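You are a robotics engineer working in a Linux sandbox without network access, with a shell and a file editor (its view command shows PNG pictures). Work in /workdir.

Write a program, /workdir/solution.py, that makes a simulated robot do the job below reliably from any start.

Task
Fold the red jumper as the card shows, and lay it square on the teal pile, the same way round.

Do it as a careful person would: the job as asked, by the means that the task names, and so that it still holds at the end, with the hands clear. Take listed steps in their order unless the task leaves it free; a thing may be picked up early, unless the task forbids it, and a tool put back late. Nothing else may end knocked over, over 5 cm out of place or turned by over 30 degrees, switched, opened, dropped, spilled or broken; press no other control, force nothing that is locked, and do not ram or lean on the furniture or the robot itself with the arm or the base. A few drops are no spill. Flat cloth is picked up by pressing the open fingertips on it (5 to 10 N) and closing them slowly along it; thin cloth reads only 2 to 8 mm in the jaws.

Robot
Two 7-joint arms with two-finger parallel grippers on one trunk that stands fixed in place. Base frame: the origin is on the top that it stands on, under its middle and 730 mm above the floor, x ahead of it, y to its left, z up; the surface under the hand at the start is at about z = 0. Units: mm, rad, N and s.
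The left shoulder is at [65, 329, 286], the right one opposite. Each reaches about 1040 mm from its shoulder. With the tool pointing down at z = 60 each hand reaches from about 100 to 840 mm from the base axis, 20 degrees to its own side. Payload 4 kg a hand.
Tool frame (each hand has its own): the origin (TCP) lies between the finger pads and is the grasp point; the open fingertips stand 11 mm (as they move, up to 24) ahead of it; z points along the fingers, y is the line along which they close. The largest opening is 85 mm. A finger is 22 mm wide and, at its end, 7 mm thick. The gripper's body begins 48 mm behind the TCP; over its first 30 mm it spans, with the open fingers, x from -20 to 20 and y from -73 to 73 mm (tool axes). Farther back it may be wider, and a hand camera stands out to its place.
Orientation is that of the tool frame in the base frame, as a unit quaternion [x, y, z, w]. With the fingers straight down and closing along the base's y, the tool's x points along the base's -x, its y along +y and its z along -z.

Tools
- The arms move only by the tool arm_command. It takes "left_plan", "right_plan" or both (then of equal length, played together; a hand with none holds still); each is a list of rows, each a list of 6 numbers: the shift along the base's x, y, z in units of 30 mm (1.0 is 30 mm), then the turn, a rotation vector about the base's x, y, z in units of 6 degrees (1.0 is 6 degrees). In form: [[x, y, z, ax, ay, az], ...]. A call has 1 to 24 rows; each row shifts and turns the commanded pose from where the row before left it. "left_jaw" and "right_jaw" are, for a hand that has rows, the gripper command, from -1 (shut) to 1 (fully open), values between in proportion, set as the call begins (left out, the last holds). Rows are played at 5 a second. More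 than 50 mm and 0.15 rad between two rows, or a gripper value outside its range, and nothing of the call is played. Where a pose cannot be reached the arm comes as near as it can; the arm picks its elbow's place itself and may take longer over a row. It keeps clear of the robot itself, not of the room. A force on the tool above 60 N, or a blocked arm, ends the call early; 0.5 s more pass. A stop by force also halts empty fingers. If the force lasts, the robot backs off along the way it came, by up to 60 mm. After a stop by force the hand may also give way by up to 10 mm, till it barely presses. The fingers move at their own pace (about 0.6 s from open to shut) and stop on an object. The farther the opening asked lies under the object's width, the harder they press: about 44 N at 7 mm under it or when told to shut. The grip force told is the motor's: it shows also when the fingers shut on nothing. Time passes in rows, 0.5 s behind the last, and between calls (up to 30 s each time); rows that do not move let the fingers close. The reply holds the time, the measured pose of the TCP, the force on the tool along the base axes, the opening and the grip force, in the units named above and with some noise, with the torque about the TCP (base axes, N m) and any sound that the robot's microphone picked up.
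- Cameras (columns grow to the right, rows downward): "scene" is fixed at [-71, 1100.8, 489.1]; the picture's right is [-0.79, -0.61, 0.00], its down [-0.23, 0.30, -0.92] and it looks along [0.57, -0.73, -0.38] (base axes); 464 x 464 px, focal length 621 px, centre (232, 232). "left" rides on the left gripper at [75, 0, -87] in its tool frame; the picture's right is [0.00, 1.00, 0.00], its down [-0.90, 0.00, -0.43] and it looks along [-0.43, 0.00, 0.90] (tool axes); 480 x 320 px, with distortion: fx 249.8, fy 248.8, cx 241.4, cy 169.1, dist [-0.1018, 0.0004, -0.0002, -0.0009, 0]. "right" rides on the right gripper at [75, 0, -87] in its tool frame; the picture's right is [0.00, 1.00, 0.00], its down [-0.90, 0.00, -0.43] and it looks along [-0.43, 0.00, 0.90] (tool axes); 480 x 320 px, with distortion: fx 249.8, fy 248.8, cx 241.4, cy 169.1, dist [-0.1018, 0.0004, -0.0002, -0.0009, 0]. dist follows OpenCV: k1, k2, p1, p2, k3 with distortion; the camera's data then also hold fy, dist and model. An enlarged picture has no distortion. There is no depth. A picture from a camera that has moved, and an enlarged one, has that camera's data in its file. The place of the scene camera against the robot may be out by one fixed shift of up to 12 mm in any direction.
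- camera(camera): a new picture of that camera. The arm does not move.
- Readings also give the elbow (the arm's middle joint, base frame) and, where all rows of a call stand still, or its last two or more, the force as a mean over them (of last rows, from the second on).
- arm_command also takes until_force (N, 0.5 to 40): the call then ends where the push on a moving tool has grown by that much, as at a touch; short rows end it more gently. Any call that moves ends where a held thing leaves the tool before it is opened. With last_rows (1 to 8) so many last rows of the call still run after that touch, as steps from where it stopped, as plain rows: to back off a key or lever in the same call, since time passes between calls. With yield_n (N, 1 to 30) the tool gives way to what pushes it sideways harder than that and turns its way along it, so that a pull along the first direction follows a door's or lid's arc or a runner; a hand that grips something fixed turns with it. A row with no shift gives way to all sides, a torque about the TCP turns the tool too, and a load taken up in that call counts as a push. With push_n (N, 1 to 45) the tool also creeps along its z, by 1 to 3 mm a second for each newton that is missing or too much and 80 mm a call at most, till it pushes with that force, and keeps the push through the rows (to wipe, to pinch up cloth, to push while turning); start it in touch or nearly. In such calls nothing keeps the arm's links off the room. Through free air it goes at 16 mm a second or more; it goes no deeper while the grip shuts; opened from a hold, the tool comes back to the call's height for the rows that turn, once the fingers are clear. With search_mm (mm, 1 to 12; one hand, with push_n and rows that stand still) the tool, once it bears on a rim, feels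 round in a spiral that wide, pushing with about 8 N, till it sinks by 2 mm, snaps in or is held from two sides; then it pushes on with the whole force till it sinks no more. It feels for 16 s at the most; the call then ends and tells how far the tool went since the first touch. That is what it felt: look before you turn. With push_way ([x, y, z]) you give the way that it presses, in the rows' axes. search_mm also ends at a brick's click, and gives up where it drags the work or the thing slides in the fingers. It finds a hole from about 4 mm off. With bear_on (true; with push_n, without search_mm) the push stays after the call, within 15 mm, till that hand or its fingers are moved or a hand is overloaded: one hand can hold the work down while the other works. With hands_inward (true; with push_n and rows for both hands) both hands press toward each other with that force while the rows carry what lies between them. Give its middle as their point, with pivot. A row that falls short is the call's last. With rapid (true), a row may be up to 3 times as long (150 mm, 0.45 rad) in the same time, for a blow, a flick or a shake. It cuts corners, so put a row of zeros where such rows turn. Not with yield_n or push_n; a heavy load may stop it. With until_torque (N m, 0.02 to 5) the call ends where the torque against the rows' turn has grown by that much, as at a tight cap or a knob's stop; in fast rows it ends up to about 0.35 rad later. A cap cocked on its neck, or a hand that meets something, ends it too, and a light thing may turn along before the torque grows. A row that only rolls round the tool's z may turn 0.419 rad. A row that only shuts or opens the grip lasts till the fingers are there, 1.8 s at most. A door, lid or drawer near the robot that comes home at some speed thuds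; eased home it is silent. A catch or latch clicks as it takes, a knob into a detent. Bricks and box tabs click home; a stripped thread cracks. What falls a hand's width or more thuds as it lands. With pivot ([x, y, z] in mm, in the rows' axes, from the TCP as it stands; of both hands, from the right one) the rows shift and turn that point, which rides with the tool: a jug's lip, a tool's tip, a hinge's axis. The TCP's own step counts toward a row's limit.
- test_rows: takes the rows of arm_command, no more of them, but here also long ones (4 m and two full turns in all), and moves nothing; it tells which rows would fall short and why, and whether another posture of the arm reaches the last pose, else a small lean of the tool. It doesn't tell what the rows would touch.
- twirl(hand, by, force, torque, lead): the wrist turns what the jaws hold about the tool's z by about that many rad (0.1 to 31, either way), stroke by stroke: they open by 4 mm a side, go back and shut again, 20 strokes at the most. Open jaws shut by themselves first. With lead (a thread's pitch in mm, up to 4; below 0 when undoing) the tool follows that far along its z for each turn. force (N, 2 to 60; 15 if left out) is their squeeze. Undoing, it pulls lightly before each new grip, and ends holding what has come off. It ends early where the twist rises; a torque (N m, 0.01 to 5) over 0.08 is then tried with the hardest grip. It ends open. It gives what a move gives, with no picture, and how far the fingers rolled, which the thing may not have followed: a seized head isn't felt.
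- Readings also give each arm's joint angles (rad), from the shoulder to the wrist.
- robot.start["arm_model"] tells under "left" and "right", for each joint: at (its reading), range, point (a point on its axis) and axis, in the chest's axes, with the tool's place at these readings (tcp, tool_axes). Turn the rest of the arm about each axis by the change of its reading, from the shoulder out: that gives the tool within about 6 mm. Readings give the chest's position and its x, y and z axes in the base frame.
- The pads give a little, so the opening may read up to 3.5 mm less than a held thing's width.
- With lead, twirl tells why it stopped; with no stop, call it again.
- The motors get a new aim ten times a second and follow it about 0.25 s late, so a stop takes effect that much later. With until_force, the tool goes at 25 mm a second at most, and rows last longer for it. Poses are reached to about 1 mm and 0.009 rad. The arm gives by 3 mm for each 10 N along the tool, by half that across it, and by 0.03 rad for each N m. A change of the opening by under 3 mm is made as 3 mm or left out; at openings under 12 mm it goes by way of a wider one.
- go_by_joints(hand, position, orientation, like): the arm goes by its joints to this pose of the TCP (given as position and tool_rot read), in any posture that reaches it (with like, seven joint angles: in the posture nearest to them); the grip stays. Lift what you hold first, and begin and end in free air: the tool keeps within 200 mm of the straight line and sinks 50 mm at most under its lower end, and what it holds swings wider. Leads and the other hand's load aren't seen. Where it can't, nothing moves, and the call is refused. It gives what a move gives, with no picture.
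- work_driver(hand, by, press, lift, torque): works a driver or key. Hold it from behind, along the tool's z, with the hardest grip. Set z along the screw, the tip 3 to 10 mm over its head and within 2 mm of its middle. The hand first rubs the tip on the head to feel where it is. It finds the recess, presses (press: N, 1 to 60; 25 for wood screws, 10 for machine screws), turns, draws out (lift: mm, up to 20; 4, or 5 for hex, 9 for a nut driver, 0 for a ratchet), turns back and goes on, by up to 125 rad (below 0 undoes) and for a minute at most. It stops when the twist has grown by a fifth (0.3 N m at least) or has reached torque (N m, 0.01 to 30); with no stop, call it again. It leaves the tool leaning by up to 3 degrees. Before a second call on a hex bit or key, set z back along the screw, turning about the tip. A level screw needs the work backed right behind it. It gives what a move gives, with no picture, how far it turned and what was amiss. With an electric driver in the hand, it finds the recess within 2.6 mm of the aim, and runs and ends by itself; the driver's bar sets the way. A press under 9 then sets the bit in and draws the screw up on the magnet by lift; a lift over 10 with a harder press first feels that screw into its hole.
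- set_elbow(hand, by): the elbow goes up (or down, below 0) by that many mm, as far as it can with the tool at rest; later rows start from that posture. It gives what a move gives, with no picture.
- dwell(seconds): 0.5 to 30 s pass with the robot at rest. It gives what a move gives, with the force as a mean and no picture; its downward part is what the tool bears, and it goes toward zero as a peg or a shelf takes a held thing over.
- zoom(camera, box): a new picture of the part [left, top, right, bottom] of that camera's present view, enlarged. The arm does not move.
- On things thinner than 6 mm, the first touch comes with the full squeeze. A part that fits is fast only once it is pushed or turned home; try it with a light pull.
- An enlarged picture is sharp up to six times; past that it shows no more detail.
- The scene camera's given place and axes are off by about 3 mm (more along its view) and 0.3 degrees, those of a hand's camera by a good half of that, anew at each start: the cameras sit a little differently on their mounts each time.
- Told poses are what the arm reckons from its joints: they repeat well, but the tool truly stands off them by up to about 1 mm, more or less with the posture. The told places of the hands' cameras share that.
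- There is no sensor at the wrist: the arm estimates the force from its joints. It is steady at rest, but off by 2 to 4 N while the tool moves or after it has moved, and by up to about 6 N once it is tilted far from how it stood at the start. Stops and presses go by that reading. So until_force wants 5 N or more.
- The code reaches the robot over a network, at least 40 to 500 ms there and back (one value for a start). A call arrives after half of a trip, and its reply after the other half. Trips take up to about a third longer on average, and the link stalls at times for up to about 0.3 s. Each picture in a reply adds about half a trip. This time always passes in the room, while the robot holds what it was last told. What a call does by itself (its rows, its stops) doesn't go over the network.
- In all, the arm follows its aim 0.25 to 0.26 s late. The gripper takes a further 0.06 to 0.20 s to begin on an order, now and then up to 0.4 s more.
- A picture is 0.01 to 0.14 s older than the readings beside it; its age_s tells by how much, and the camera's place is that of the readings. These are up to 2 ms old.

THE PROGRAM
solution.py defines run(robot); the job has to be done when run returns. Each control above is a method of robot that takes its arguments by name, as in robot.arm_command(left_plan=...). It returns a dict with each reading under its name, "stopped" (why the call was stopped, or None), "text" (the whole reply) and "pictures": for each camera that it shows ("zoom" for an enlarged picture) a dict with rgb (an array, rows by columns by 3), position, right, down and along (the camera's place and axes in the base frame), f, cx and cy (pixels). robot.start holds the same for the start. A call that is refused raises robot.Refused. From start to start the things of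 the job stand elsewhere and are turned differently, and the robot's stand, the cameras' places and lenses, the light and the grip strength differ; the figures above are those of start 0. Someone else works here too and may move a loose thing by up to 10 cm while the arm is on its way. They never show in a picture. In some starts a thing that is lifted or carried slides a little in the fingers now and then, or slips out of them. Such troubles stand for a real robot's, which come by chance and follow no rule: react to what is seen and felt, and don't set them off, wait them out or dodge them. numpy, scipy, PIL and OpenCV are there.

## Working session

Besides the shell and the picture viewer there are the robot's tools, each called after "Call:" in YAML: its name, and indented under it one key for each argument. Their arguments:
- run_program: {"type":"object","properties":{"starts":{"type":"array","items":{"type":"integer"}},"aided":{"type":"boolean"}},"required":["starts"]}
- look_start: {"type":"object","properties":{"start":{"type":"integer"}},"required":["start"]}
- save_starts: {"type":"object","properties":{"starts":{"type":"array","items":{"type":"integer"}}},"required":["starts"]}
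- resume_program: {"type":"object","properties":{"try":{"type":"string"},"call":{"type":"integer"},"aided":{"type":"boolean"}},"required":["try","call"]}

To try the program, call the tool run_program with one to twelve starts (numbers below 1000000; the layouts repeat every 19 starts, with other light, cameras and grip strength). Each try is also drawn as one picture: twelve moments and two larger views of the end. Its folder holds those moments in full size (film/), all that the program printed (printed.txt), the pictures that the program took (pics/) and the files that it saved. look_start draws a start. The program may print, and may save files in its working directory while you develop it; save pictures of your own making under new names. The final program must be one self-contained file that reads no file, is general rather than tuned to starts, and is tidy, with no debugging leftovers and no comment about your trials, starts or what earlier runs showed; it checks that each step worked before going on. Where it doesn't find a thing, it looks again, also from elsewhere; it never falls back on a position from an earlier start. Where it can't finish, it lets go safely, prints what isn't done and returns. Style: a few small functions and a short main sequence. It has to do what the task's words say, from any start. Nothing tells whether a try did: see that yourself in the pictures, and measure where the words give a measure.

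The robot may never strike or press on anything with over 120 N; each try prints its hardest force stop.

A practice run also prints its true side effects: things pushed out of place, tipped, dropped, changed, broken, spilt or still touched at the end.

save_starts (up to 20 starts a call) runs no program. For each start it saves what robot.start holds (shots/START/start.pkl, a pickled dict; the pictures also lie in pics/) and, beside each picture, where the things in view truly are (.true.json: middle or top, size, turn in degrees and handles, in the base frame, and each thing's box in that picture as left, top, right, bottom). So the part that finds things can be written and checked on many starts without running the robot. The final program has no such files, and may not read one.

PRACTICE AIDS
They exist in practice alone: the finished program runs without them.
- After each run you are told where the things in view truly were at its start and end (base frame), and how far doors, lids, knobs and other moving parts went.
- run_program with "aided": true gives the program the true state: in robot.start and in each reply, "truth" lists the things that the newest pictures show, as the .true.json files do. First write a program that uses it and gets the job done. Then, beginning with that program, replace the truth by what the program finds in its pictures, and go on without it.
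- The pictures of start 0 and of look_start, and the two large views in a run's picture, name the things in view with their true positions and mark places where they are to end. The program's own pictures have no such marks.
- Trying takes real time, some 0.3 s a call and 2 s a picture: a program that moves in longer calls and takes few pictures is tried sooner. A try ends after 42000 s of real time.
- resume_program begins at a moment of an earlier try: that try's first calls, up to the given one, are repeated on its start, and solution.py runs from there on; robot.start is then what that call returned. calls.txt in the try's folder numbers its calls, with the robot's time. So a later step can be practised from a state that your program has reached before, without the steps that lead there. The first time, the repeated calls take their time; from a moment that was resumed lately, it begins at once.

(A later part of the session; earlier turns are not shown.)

View /workdir/my/m2.png

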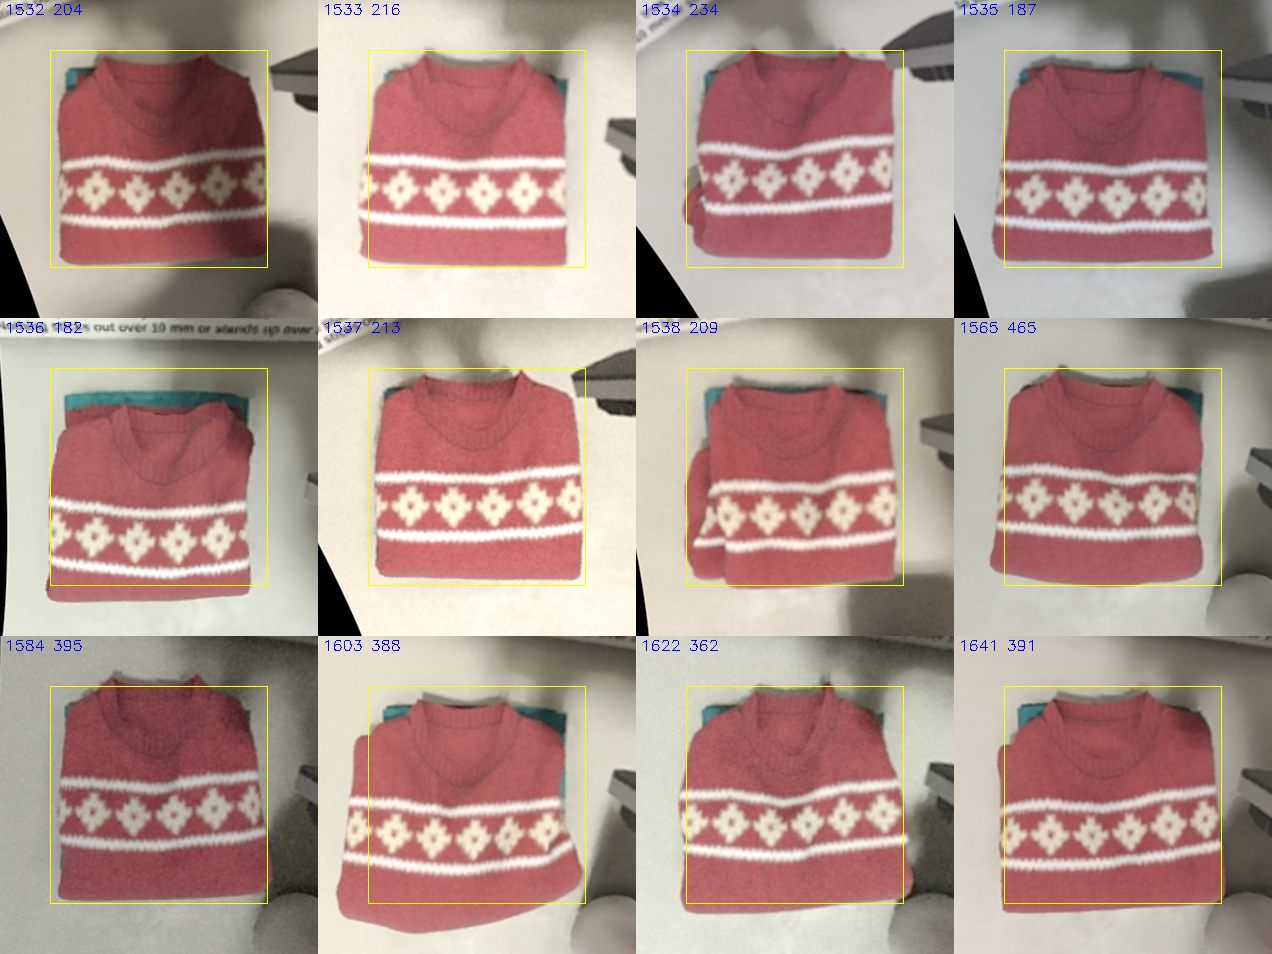

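View /workdir/my/m.png

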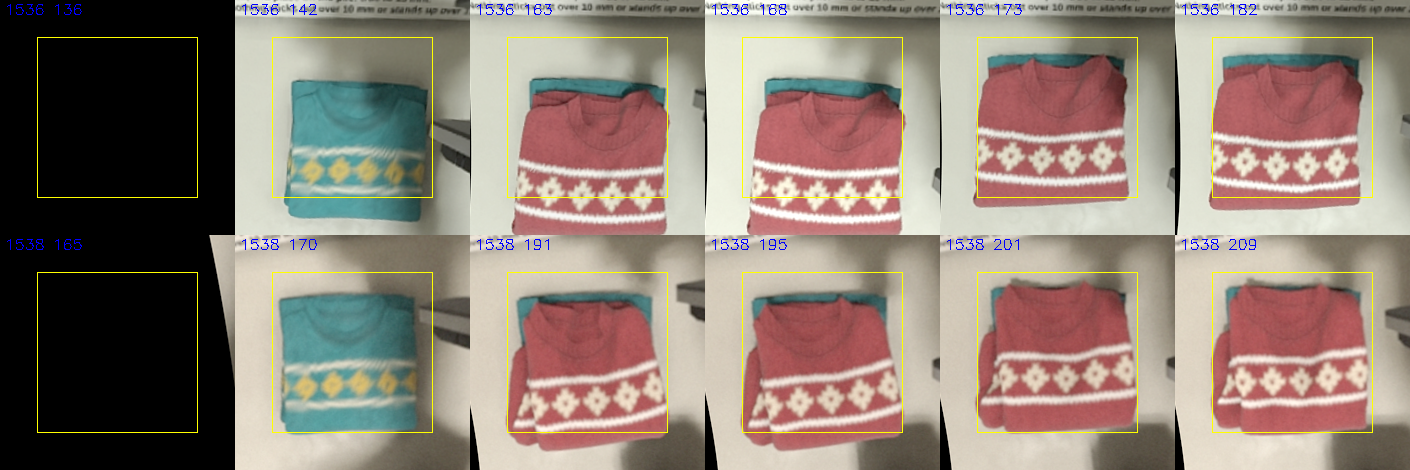

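```bash
cd /workdir && wc -l src/*.py && cat src/d_steps.py
```

```text
  381 src/a_motion.py
  153 src/b_vision.py
   96 src/c_hands.py
  458 src/d_steps.py
    2 src/v.py
   38 src/x_air.py
   27 src/x_elbow.py
    8 src/x_tuck.py
   52 src/z_dev.py
 1215 total


# ---------------------------------------------------------------- finding the things

def locate_card(arms):
    """Finds the card, and with it the wall, and lowers the hands clear of the shelf."""
    for camera in ('scene', 'left', 'right', 'scene'):
        card = find_card(arms.picture(camera))
        if card is not None:
            break
    else:
        raise Trouble('the card was not found')
    arms.card = card - [30, 0]
    arms.move({h: pose((min(p[0], arms.wall - 310), p[1]), 180, p[3]) for h, p in zip(HANDS, map(arms.pose, HANDS))}, jaw=40)
    for h, k in SIDE.items():
        arms.unwind(h, 60 * k)


def locate_pile(arms):
    """Looks for the pile from above, in front of the card, and measures the card from there too."""
    scene = arms.picture('scene')
    teal = largest_patch(sample(scene, redness(scene), GRID, 40) < TEAL, 9)
    before_card = arms.card - [170, 0]
    for xy in [teal.mean(0)] * (len(teal) > 100) + [before_card + [0, y] for y in (0, -130, 130)]:
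        picture = look_down(arms, xy)
        card, pile = find_card(picture, arms.card), find_pile(picture)
        arms.card = arms.card if card is None else card
        if pile is not None:
            return pile
    raise Trouble('the teal pile was not found')


def locate_cuffs(arms):
    """Gives the grips on the two outermost tips; on a heap they are turned so that the sleeves untwist when lifted."""
    scene = arms.picture('scene')
    free = (GRID[..., 0] < arms.wall - 50) & (GRID[..., 1] < arms.card[1] - 200)
    heap = largest_patch((sample(scene, redness(scene), GRID, 45) > RED) & free)
    heap = heap if len(heap) > 300 else look(arms, 0)
    spots = heap.mean(0) + [[30, 110], [30, -110]]
    for _ in range(5):
        arms.move({h: pose(xy, 180, outward(h, xy)) for h, xy in zip(HANDS, spots)})
        log(arms, 'heap')  # dev
        left, right = tips = np.array([find_tip(largest_patch(sample(p, redness(p), GRID, 8) > RED, link=25), way)
                                       for p, way in zip(map(arms.picture, HANDS), (85, -62))])
        say('    tips', left, right)  # dev
        beyond = (tips - spots)[:, 1] * [1, -1]
        if beyond.max() < 15 and beyond.min() > -90 and abs(tips - spots)[:, 0].max() < 130:
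            ahead = bearing(left - right) - 90
            if length(left - right) > 300:
                return {'left': pose(left, 0, 90), 'right': pose(right, 0, 90)}
            return {'left': pose(left + 10 * unit(ahead), 0, ahead - 120), 'right': pose(right + 10 * unit(ahead), 0, ahead - 67)}
        out = max((left - right)[1] / 2 + 30, 110)
        spots = np.c_[np.minimum(tips[:, 0], arms.wall - 150), tips[:, 1].mean() + np.array([out, -out])]
    raise Trouble('the cuffs were not found')


def clear_line(arms, pile):
    """A line along x with room for the spread sleeves on both sides."""
    if arms.wall - 58 - BODY_LENGTH < 150:
        raise Trouble('there is no room to spread it between the robot and the wall')
    corner = min(pile.at(u, v)[1] for u in (-92, 92) for v in (-92, 92))
    return Frame((0, min(max(-10, arms.card[1] - 645), arms.card[1] - 445, corner - 355)), 0)


# ---------------------------------------------------------------- the steps, each with its fault in mm

TAUT, HEM_TO_NECK, BITE, BAND_ON_PILE, PRESSED = 2.6, 24, 60, 12, PILE_HEIGHT + 5.5


def pull_between(arms):
    """The force with which the cloth draws the hands together."""
    forces = arms.robot.dwell(seconds=0.8)
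    return (forces['right_wrist_force'][1] - forces['left_wrist_force'][1]) / 2


def check_cuffs(arms, y):
    """If a cuff has slipped, trails the jumper over the table by the other one, so that both show again."""
    holding = [h for h in HANDS if arms.width(h) > EMPTY]
    if len(holding) == 1:
        hand, k, x = holding[0], SIDE[holding[0]], arms.wall - 370
        arms.move({OTHER[hand]: aside(arms, OTHER[hand], y - 60 * k)})
        arms.move({hand: [pose((x, y + v * k), z, 90) for v, z in ((100, 320), (-150, 300), (-150, 60), (330, 20))]})
    check_held(arms, HANDS)


def lay_out(arms, line):
    """Hangs the jumper taut by its cuffs and draws it onto the table, the hem folded back toward the robot."""
    grips, y = locate_cuffs(arms), line.origin[1]
    for h in ('right', 'left'):
        arms.unwind(h, grips[h][3])
    pinch(arms, grips, 30, press=-0.5)
    show_truth(arms)  # dev
    cuff = {'left': y + 343, 'right': y - 273}
    start, end = np.interp(abs(y + 35), [60, 100], [146, 130]), np.clip(arms.wall - 285, 347, 430)

    def draw(*way):
        ways = {h: [pose((x, cuff[h] + out * k), z, 90 - turn * k, (lean, 0)) for x, out, z, turn, lean in way] for h, k in SIDE.items()}
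        arms.move({h: [shifted(p, (-arms.overlap(p[:3], 33), 0)) for p in ways[h]] for h in HANDS})
        check_cuffs(arms, y)
    arms.move({h: [shifted(g, (-25, 0), 100), pose((min(390, arms.wall - 320), (g[1] + cuff[h]) / 2), 200, (g[3] + 100) / 2)]
               for h, g in grips.items()})
    log(arms, 'lift', True)  # dev
    for h in (h for h in HANDS if arms.swing(h) < -25):
        arms.unwind(h)
    draw((start, 0, 325, 0, -48))
    log(arms, 'slack', True)  # dev
    slack = pull_between(arms)
    for _ in range(4):
        draw((start, 27, 325, 0, -48))
        pull = pull_between(arms) - slack
        log(arms, f'up {slack:.1f} {pull:.1f}')  # dev
        if pull > TAUT or cuff['right'] < y - 310:
            break
        cuff['right'] -= 15
    cuff['right'] += np.clip(8 * (pull - 3.6), 0, 22)
    draw((start, 0, 315, 20, -46))
    arms.hold(HANDS, None)
    draw((start + 3, 0, 180, 20, -30), (end - 17, 4, 35, 20, 0), (end, 4, 12, 20, 0))
    log(arms, 'drawn', True)  # dev
    arms.hold(HANDS, 40)


def turn_hem_out(arms, line, points):
    """Takes the hem by its corners and lays it over, away from the robot."""
    if not 140 < edge(points, 0, 1, -60, 60) - edge(points, 0, -1, -60, 60) < 270 or np.ptp(points[:, 1]) < 500:
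        raise Trouble('the corners of the hem were not found')
    middle = np.median(points[:, 1])
    points = points[abs(points[:, 1] - middle) < 180]
    crease, grips = edge(points, 0, 1, middle - 90, middle + 90), {}
    outer = 'left' if line.at(0, middle)[1] > 0 else 'right'
    for h, k in SIDE.items():
        v = points[np.argmax(points @ [-1, 0.8 * k]), 1] - 16 * k
        xy = line.at(edge(points, 0, -1, v - 10, v + 10) + 24, v)
        grips[h] = pose(xy, 0, outward(h, xy) if h == outer else 90 * SIDE[outer], (4, 0))
    say('    hem', *[g[:2] for g in grips.values()], crease)  # dev
    pinch(arms, grips, 34, line.u)
    (x, y), across = (grips['left'] + grips['right'])[:2] / 2, (grips['left'] - grips['right'])[:2]
    half, radius = length(across)[0] / 2 + 3, np.clip(crease - x, 170, 190)
    end, straight = min(crease + radius + 20, arms.wall - 90), y - radius * across[0] / across[1]

    def draw(*way):
        arms.move({h: [pose((x, y + half * k), z, 90 * SIDE[outer], (lean, 0)) for x, y, z, lean in way] for h, k in SIDE.items()})
    draw((x + 0.3 * radius, y, 0.5 * radius, 0), (crease, straight, 0.95 * radius, 0),
         (crease + 0.7 * radius, straight, 0.65 * radius, 0), (end, straight, 8, -10))
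    log(arms, 'flipped')  # dev
    arms.hold(HANDS, 22)
    draw(*[(end + x, straight, 6, 0) for x in (12, 24, 36)])


def spread(arms, line, _):
    """Spreads the jumper face down, its neck toward the robot."""
    lay_out(arms, line)
    turn_hem_out(arms, line, line.local(look(arms, line.origin[1])))


def wall_fault(points, wall):
    """How much too near to the wall the hem is, or would be if the body lay flat."""
    return max(points[:, 0].max(), points[:, 0].min() + BODY_LENGTH + 5) - (wall - 58)


def spread_fault(points, wall):
    """How much more is missing of the length or the width than smoothing brings back."""
    wave, points = np.clip(wall_fault(points, wall), 0, 65), find_body(points).local(points)
    neck = points[:, 0].min()
    narrow = [least - min(sides(points, u) * [1, -1]) for u, least in ((neck + 39, 62), (260, 105), (340, 80))]
    return max(neck - max(60, 14 + wave), max(narrow) - wave)


def draw_back(arms, line, points):
    """Draws the spread jumper by its shoulders away from the wall, and toward the line if it is far off."""
    body, by = find_body(points + line.origin), wall_fault(points, arms.wall) + 16
    neck, off = body.local(points + line.origin)[:, 0].min(), line.local(body.origin)[1]
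    way = -by * body.u - np.clip(off - np.clip(off, -25, 25), -0.7 * by, 0.7 * by) * body.v
    grips = {h: pose(body.at(neck + 48, 88 * k), 0, body.angle + 90 * k, 6 * body.u - 6 * k * body.v) for h, k in SIDE.items()}
    arms.move({h: shifted(g, z=130) for h, g in grips.items()})
    pinch(arms, grips, 34, body.u)
    arms.move({h: [shifted(g, way / 2, 16), shifted(g, way, 8) + pose((0, 0), 0, 0, 10 * body.u)]
               for h, g in grips.items()}, step=25)
    let_go(arms, HANDS, -30 * body.u)


def unroll_hem(arms, line, points):
    """Strokes the hem out to full length where it lies doubled back."""
    body = find_body(points + line.origin)
    points, ways = body.local(points + line.origin), {}
    missing = points[:, 0].min()
    for h, k in SIDE.items():
        start, end = edge(points, 0, 1, 70 * k - 20, 70 * k + 20) - missing - 32, BODY_LENGTH + missing + 12
        way = [pose(body.at(u, 90 * k), z, body.angle + 90 * k, -6 * k * body.v)
               for u, z in ((start, 80), (start, 8), (end, 8), (end - 10, 60))]
        ways[h] = [shifted(p, (-arms.overlap(p[:3], 56), 0)) for p in way]
    arms.move({h: way[0] for h, way in ways.items()}, jaw=22)
    arms.move({h: way[1:] for h, way in ways.items()}, step=20)
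    log(arms, 'unrolled')  # dev


def smooth(arms, line, points):
    step = draw_back if wall_fault(points, arms.wall) > 0 else unroll_hem
    step(arms, line, points)


def smooth_fault(points, wall):
    return max(wall_fault(points, wall), find_body(points).local(points)[:, 0].min() - 8)


def side_excess(points, k):
    """How far that side stands out beyond its fold line, at the shoulder, at the hem and between them."""
    return [max(k * sides(points, u)) - limit for u, limit in
            ((48, FOLD_AT_SHOULDER + 18), (BODY_LENGTH - 17, FOLD_AT_HEM + 18), (260, FOLD_AT_HEM + 16))]


def stroke_side(arms, body, hand):
    """Strokes the middle of a folded side inward where it stands up."""
    k = SIDE[hand]
    arms.move({OTHER[hand]: aside(arms, OTHER[hand], body.origin[1])})
    arms.move({hand: [pose(body.at(255, k * v), z, body.angle + 90 * k) for v, z in ((135, 120), (135, 20), (80, 17), (35, 12), (35, 90))]},
              jaw=44, step=30)


def fold_side(arms, body, points, hand):
    """Folds that hand's side of the body in, by the shoulder and the corner of the hem."""
    k, y, other = SIDE[hand], body.origin[1], OTHER[hand]
    inward, folds = -k * body.v, []
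    for excess, (u, out, line, z, lean) in zip(side_excess(points, k), (
            (62, SHOULDER_OUT, FOLD_AT_SHOULDER, 16, 6),
            (BODY_LENGTH - 17, min(max(k * sides(points, BODY_LENGTH - 17)), 140), FOLD_AT_HEM, 11, 0))):
        flap = out - 26 - line
        grip = pose(body.at(u, k * (line + flap)), 0, body.angle, 6 * inward)
        if excess > 0:
            folds.append((grip, pose(body.at(u, k * (line - max(flap, 12))), z, body.angle, -25 * inward + lean * body.u), max(flap, 8) + 10))
    if not folds:
        return stroke_side(arms, body, hand)
    jobs = dict(zip((hand, other), folds))
    if other in jobs:
        arms.move({hand: shifted(folds[0][0], (0, 30 * k), 130), other: pose((arms.wall - 210, y - 130 * k), 170, body.angle)})
        arms.move({other: shifted(folds[1][0], z=100)})
    else:
        arms.move({hand: shifted(folds[0][0], z=150), other: aside(arms, other, y)})
    pinch(arms, {h: job[0] for h, job in jobs.items()}, 36, inward)
    ways = {h: list(arc(arms.pose(h), *job[1:])) for h, job in jobs.items()}
    if other in jobs:
        ways = {hand: [arms.pose(hand)] * 3 + ways[hand], other: ways[other] + ways[other][-1:] * 3}
    arms.move(ways, step=30)
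    let_go(arms, jobs, 32 * inward)
    if other in jobs:
        arms.move({other: pose((arms.wall - 240, y - 160 * k), 170, 0), hand: pose((folds[0][0][0], y + 160 * k), 150, 0)})


def side_fault(points, hand):
    return max(side_excess(points, SIDE[hand]))


def lay_sleeve(arms, body, points, hand):
    """Swings the sleeve over by its cuff and lays it down along the body."""
    k = SIDE[hand]
    cuff, direction = find_cuff(points, k)
    root, start = np.array([42, k * (2 * FOLD_AT_SHOULDER - SHOULDER_OUT)]), cuff - 24 * unit(direction)
    (du, dv), radius = start - root, length(start - root)[0]
    final = -k * np.degrees(np.arcsin(min((abs(root[1]) + 38) / radius, 0.5)))
    heading, turn, along = body.angle + direction - 90 * k, 180 * k - direction + final, unit(body.angle + final)
    inward = -unit(body.angle + direction)
    grip = pose(body.at(*start), 0, heading, 6 * inward)
    arms.move({hand: shifted(grip, z=130), OTHER[hand]: aside(arms, OTHER[hand], body.origin[1])})
    pinch(arms, {hand: grip}, 36, inward)
    way = [pose(body.at(*(root + [du - 4, out * dv])), up * abs(dv), heading + part * turn)
           for out, up, part in ((0.88, 0.3, 0.05), (0.58, 0.7, 0.25), (0, 0.9, 0.5))]
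    for part in (0.35, 0.7):
        ray = (1 - part) * np.array([du, 0, abs(dv)]) + part * radius * np.array([*unit(final), 0])
        ray *= 0.93 * radius / length(ray)
        way.append(pose(body.at(*(root + ray[:2])), ray[2] + 8, heading + turn * (1 + part) / 2, -15 * part * along))
    way.append(pose(body.at(*(root + (radius - 3) * unit(final))), 15, heading + turn, -20 * along))
    arms.move({hand: way}, step=35)
    let_go(arms, [hand], 25 * along)


def sleeve_fault(points, hand):
    return np.sort(SIDE[hand] * points[:, 1])[-40] - 125


def fold_hem(arms, body, points):
    """Folds the hem up to the shoulders."""
    upper, lower = sides(points, 55).mean(), sides(points, BODY_LENGTH - 14).mean()
    u = points[abs(points[:, 1] - upper) < 60, 0].min() + HEM_TO_NECK + 26
    hem = {h: edge(points, 0, 1, lower + 62 * k - 10, lower + 62 * k + 10) - 26 for h, k in SIDE.items()}
    arms.move({h: pose((arms.wall - 320, body.origin[1] + 130 * k), 120, 90 * k) for h, k in SIDE.items()})
    pinch(arms, {h: pose(body.at(hem[h], lower + 62 * k), 0, body.angle + 90 * k, -6 * body.u - 10 * k * body.v)
                 for h, k in SIDE.items()}, 36, -body.u)
    arms.move({h: arc(arms.pose(h), pose(body.at(u, upper + 62 * k), 23, body.angle + 90 * k, 22 * body.u - 10 * k * body.v),
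                      0.43 * (hem[h] - u), 8) for h, k in SIDE.items()}, step=35)
    let_go(arms, HANDS, -34 * body.u, 28)


def hem_fault(points):
    return np.ptp(points[:, 0]) - 225


def repeat(arms, frame, points, step, fault, *hand, tries=3):
    """Does a step for as long as a new look shows its fault, and gives the jumper's points in the frame."""
    def left_over():
        try:
            return np.inf if points is None else fault(points, *hand)
        except Trouble:
            return np.inf
    for _ in range(tries):
        if left_over() <= 0:
            break
        try:
            step(arms, frame, points, *hand)
        except Trouble:
            say(traceback.format_exc().splitlines()[-1])  # dev
            put_down(arms)
        points = frame.local(look(arms, frame.origin[1]))
        say('   ', step.__name__, *hand, 'fault', np.round(left_over()), widths(points) if len(points) else '')  # dev
    if left_over() > 25:
        raise Trouble(f"the step '{step.__name__.replace('_', ' ')}' did not work")
    return points


def carry(arms, way, jaw=0):
    """Takes the hands side by side through (place, height, direction, lean along it, how far the cloth is laid over).

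    A leaning hand holds the cloth by one corner of its fingertips, so that corner is put in place.
    """
    goals = {h: [] for h in HANDS}
    for xy, z, angle, lean, over in way:
        frame, (up, ahead) = Frame(xy, angle), unit(90 * over)
        poses = {h: pose(frame.at(0, 66 * k), z, angle + 90, lean * frame.u - (1 + 11 * k) * frame.v) for h, k in SIDE.items()}
        turns, resting = arms.eased({h: np.array([p, p]) for h, p in poses.items()}), arms.touching(poses, jaw, -z)
        for h, p in poses.items():
            corner = 16 * abs(turns[h][1].apply([1, 0, 0]) @ [*(ahead * frame.u), up])
            lag = corner * ahead + over * 11 * abs(turns[h][1].apply([1, 0, 0])[2])
            goals[h].append(shifted(p, -lag * frame.u, over * (resting[h][2] - z) - corner * up))
    arms.move(goals, jaw, step=35, turn=6)


def take_packet(arms, packet, width):
    """Pinches all layers at the collar end, one hand after the other so that each can stand upright."""
    grips = {h: pose(packet.at(0, 65 * k), 0, packet.angle + 90, 7 * packet.u) for h, k in SIDE.items()}
    arms.move({h: pose((arms.wall - 380, packet.origin[1] + 160 * k), 170, 90 if k > 0 else 0) for h, k in SIDE.items()})
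    arms.unwind('right', 90)
    arms.unwind('left')
    pinch(arms, {'left': grips['left']}, width, packet.u, 1.5, ALL_LAYERS)
    lean = arms.leant('right', shifted(grips['right'], -width / 2 * packet.u))[4:] - 20 * packet.v
    arms.move({'left': pose(grips['left'][:2], 17, packet.angle + 90, lean)})
    pinch(arms, {'right': grips['right']}, width, packet.u, 1.5, ALL_LAYERS)


def turn_onto_pile(arms, body, points, pile):
    """Lifts the folded jumper by its collar end and lays it over onto the pile, face up."""
    top, end = points[:, 0].min(), edge(points, 0, 1, -40, 40)
    middle = (sides(points, top + 90).mean() + sides(points, end - 30).mean()) / 2
    packet, hang = Frame(body.at(top + BITE, middle), body.angle), end - top - BITE + 5
    take_packet(arms, packet, BITE + 4)
    carry(arms, [(packet.at(u, 0), z, packet.angle, 0, 0) for u, z in ((15, 65), (55, 130), (80, 180), (80, 240))])
    log(arms, 'lifted'); snap(arms, 'left'); show_truth(arms)  # dev
    check_held(arms, HANDS)
    pile, down = Frame(pile.at(0, -3), pile.angle), -106 + 0.27 * max(10 - pile.angle, 0)
    carry(arms, [((max(arms.wall - 400, 250), (packet.origin[1] + pile.origin[1]) / 2), 255, pile.angle / 2, 0, 0),
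                 (pile.at(-20, 0), 260, pile.angle, 0, 0), (pile.at(down, 0), hang + 90, pile.angle, 0, 0)])
    arms.robot.dwell(seconds=1)
    check_held(arms, HANDS)
    log(arms, 'over', True)  # dev
    last = down + hang
    carry(arms, [(pile.at(down + on * (last - down), 0), 63 + up * (hang - 4), pile.angle, -45 * min(1.3 * on, 1), on)
                 for on, up in ((0.03, 1), (0.3, 0.83), (0.62, 0.55), (0.88, 0.24), (1, 0))])
    log(arms, 'placed'); snap(arms, 'scene'); show_truth(arms)  # dev
    carry(arms, [(pile.at(last, 0), 59, pile.angle, -45, 1)], 28)
    carry(arms, [(pile.at(last + u, 0), z, pile.angle, lean, 1) for u, z, lean in
                 ((25, 61, -12), (BITE + 5, 59, -12), (BITE + 5, 150, -10))], 28)
    arms.move({'right': aside(arms, 'right', pile.origin[1] - 100) + pose((0, 0), 0, 90), 'left': pose(pile.at(0, 40), 240, 90)})


def stroke(arms, pile, way, width, **manner):
    """Takes the left hand's open fingertips, side by side across the pile, through (u, v, z, turn)."""
    poses = [pose(pile.at(u, v), z + 1 - drawn_back(width), pile.angle + turn, -6 * pile.u) for u, v, z, turn in way]
    arms.move({'left': [arms.leant('left', p, NEAREST + 16) for p in poses]}, jaw=width, **manner)


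def comb(arms, pile):
    """Strokes over the collar, so that it unfolds and spreads; the less the top layer may come along, the shorter."""
    part = np.clip((BAND_ON_PILE - find_band(look_down(arms, pile.origin), pile)[0]) / 36, 0.3, 1)
    stroke(arms, pile, [(90 - part * back, 0, z, 0) for back, z in ((70, 140), (70, 67), (50, 66))], 44, step=30)
    stroke(arms, pile, [(90 - part * back, 0, z, 0) for back, z in ((40, 63), (30, 62), (0, 62), (0, 140))], 85, step=30)


def draw_out(arms, pile):
    """Draws the top layer out to length and its collar to the middle; once the pile comes along, it is taut."""
    before = np.inf
    for _ in range(3):
        picture = look_down(arms, pile.origin)
        report(arms, pile, picture)  # dev
        (line, skew), moved = find_band(picture, pile), pile_shift(picture, pile)
        short, off = BAND_ON_PILE + moved - line, find_collar(picture, pile, line)
        say('    band', round(line), round(skew), 'moved', round(moved), 'collar', off)  # dev
        if (short < 6 and abs(off) < 9) or moved > before + 6:
            return
        start, pull, before = line + 25, np.clip(1.15 * short + 4, 0, 42), moved
        stroke(arms, pile, [(start, off, z, np.clip(skew, -pull, pull)) for z in (150, PRESSED, PRESSED)], 85, pressing=True)
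        log(arms, 'press')  # dev
        stroke(arms, pile, [(start + pull, -0.3 * off, PRESSED, 0)], 85, step=12, pressing=True)
        log(arms, 'drew')  # dev
        stroke(arms, pile, [(start + pull, -0.3 * off, 140, 0)], 85)


def pat(arms, pile):
    """Presses the fold flat."""
    for v in (48, -48):
        above, on = (-55, v, 130, 0), (-55, v, 61, 0)
        stroke(arms, pile, [above], 48)
        stroke(arms, pile, [on, on], 48, step=25)
        log(arms, 'pat')  # dev
        stroke(arms, pile, [above], 48)


# ---------------------------------------------------------------- the job

def spread_flat(arms, line):
    """Gives the frame of the jumper, spread face down, and its points in that frame."""
    points = repeat(arms, line, None, spread, partial(spread_fault, wall=arms.wall))
    points = repeat(arms, line, points, smooth, partial(smooth_fault, wall=arms.wall), tries=7) + line.origin
    body = find_body(points)
    say('    frame', body.origin, body.angle, widths(body.local(points)))  # dev
    return body, body.local(points)


def fold(arms, body, points):
    """Sides and sleeves in, then the hem up to the shoulders."""
    for step, fault in ((fold_side, side_fault), (lay_sleeve, sleeve_fault)):
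        for hand in HANDS:
            points = repeat(arms, body, points, step, fault, hand)
    return repeat(arms, body, points, fold_hem, hem_fault)


def square_up(arms, pile):
    report(arms, pile, look_down(arms, pile.origin))  # dev
    comb(arms, pile)
    draw_out(arms, pile)
    pat(arms, pile)
    report(arms, pile, look_down(arms, pile.origin), True)  # dev
    if misfit(look_down(arms, pile.origin), pile) > 25:
        raise Trouble('it does not lie square on the pile')


def run(robot):
    arms = Arms(robot)
    arms = Arms(Spy(robot))  # dev
    try:
        locate_card(arms)
        body, points = spread_flat(arms, clear_line(arms, locate_pile(arms)))
        points = fold(arms, body, points)
        pile = locate_pile(arms)
        turn_onto_pile(arms, body, points, pile)
        square_up(arms, pile)
    except (Trouble, Knock, robot.Refused) as trouble:
        say(traceback.format_exc())  # dev
        if arms.card is not None:
            put_down(arms)
        print(f'The jumper is not folded onto the pile: {trouble}')
```

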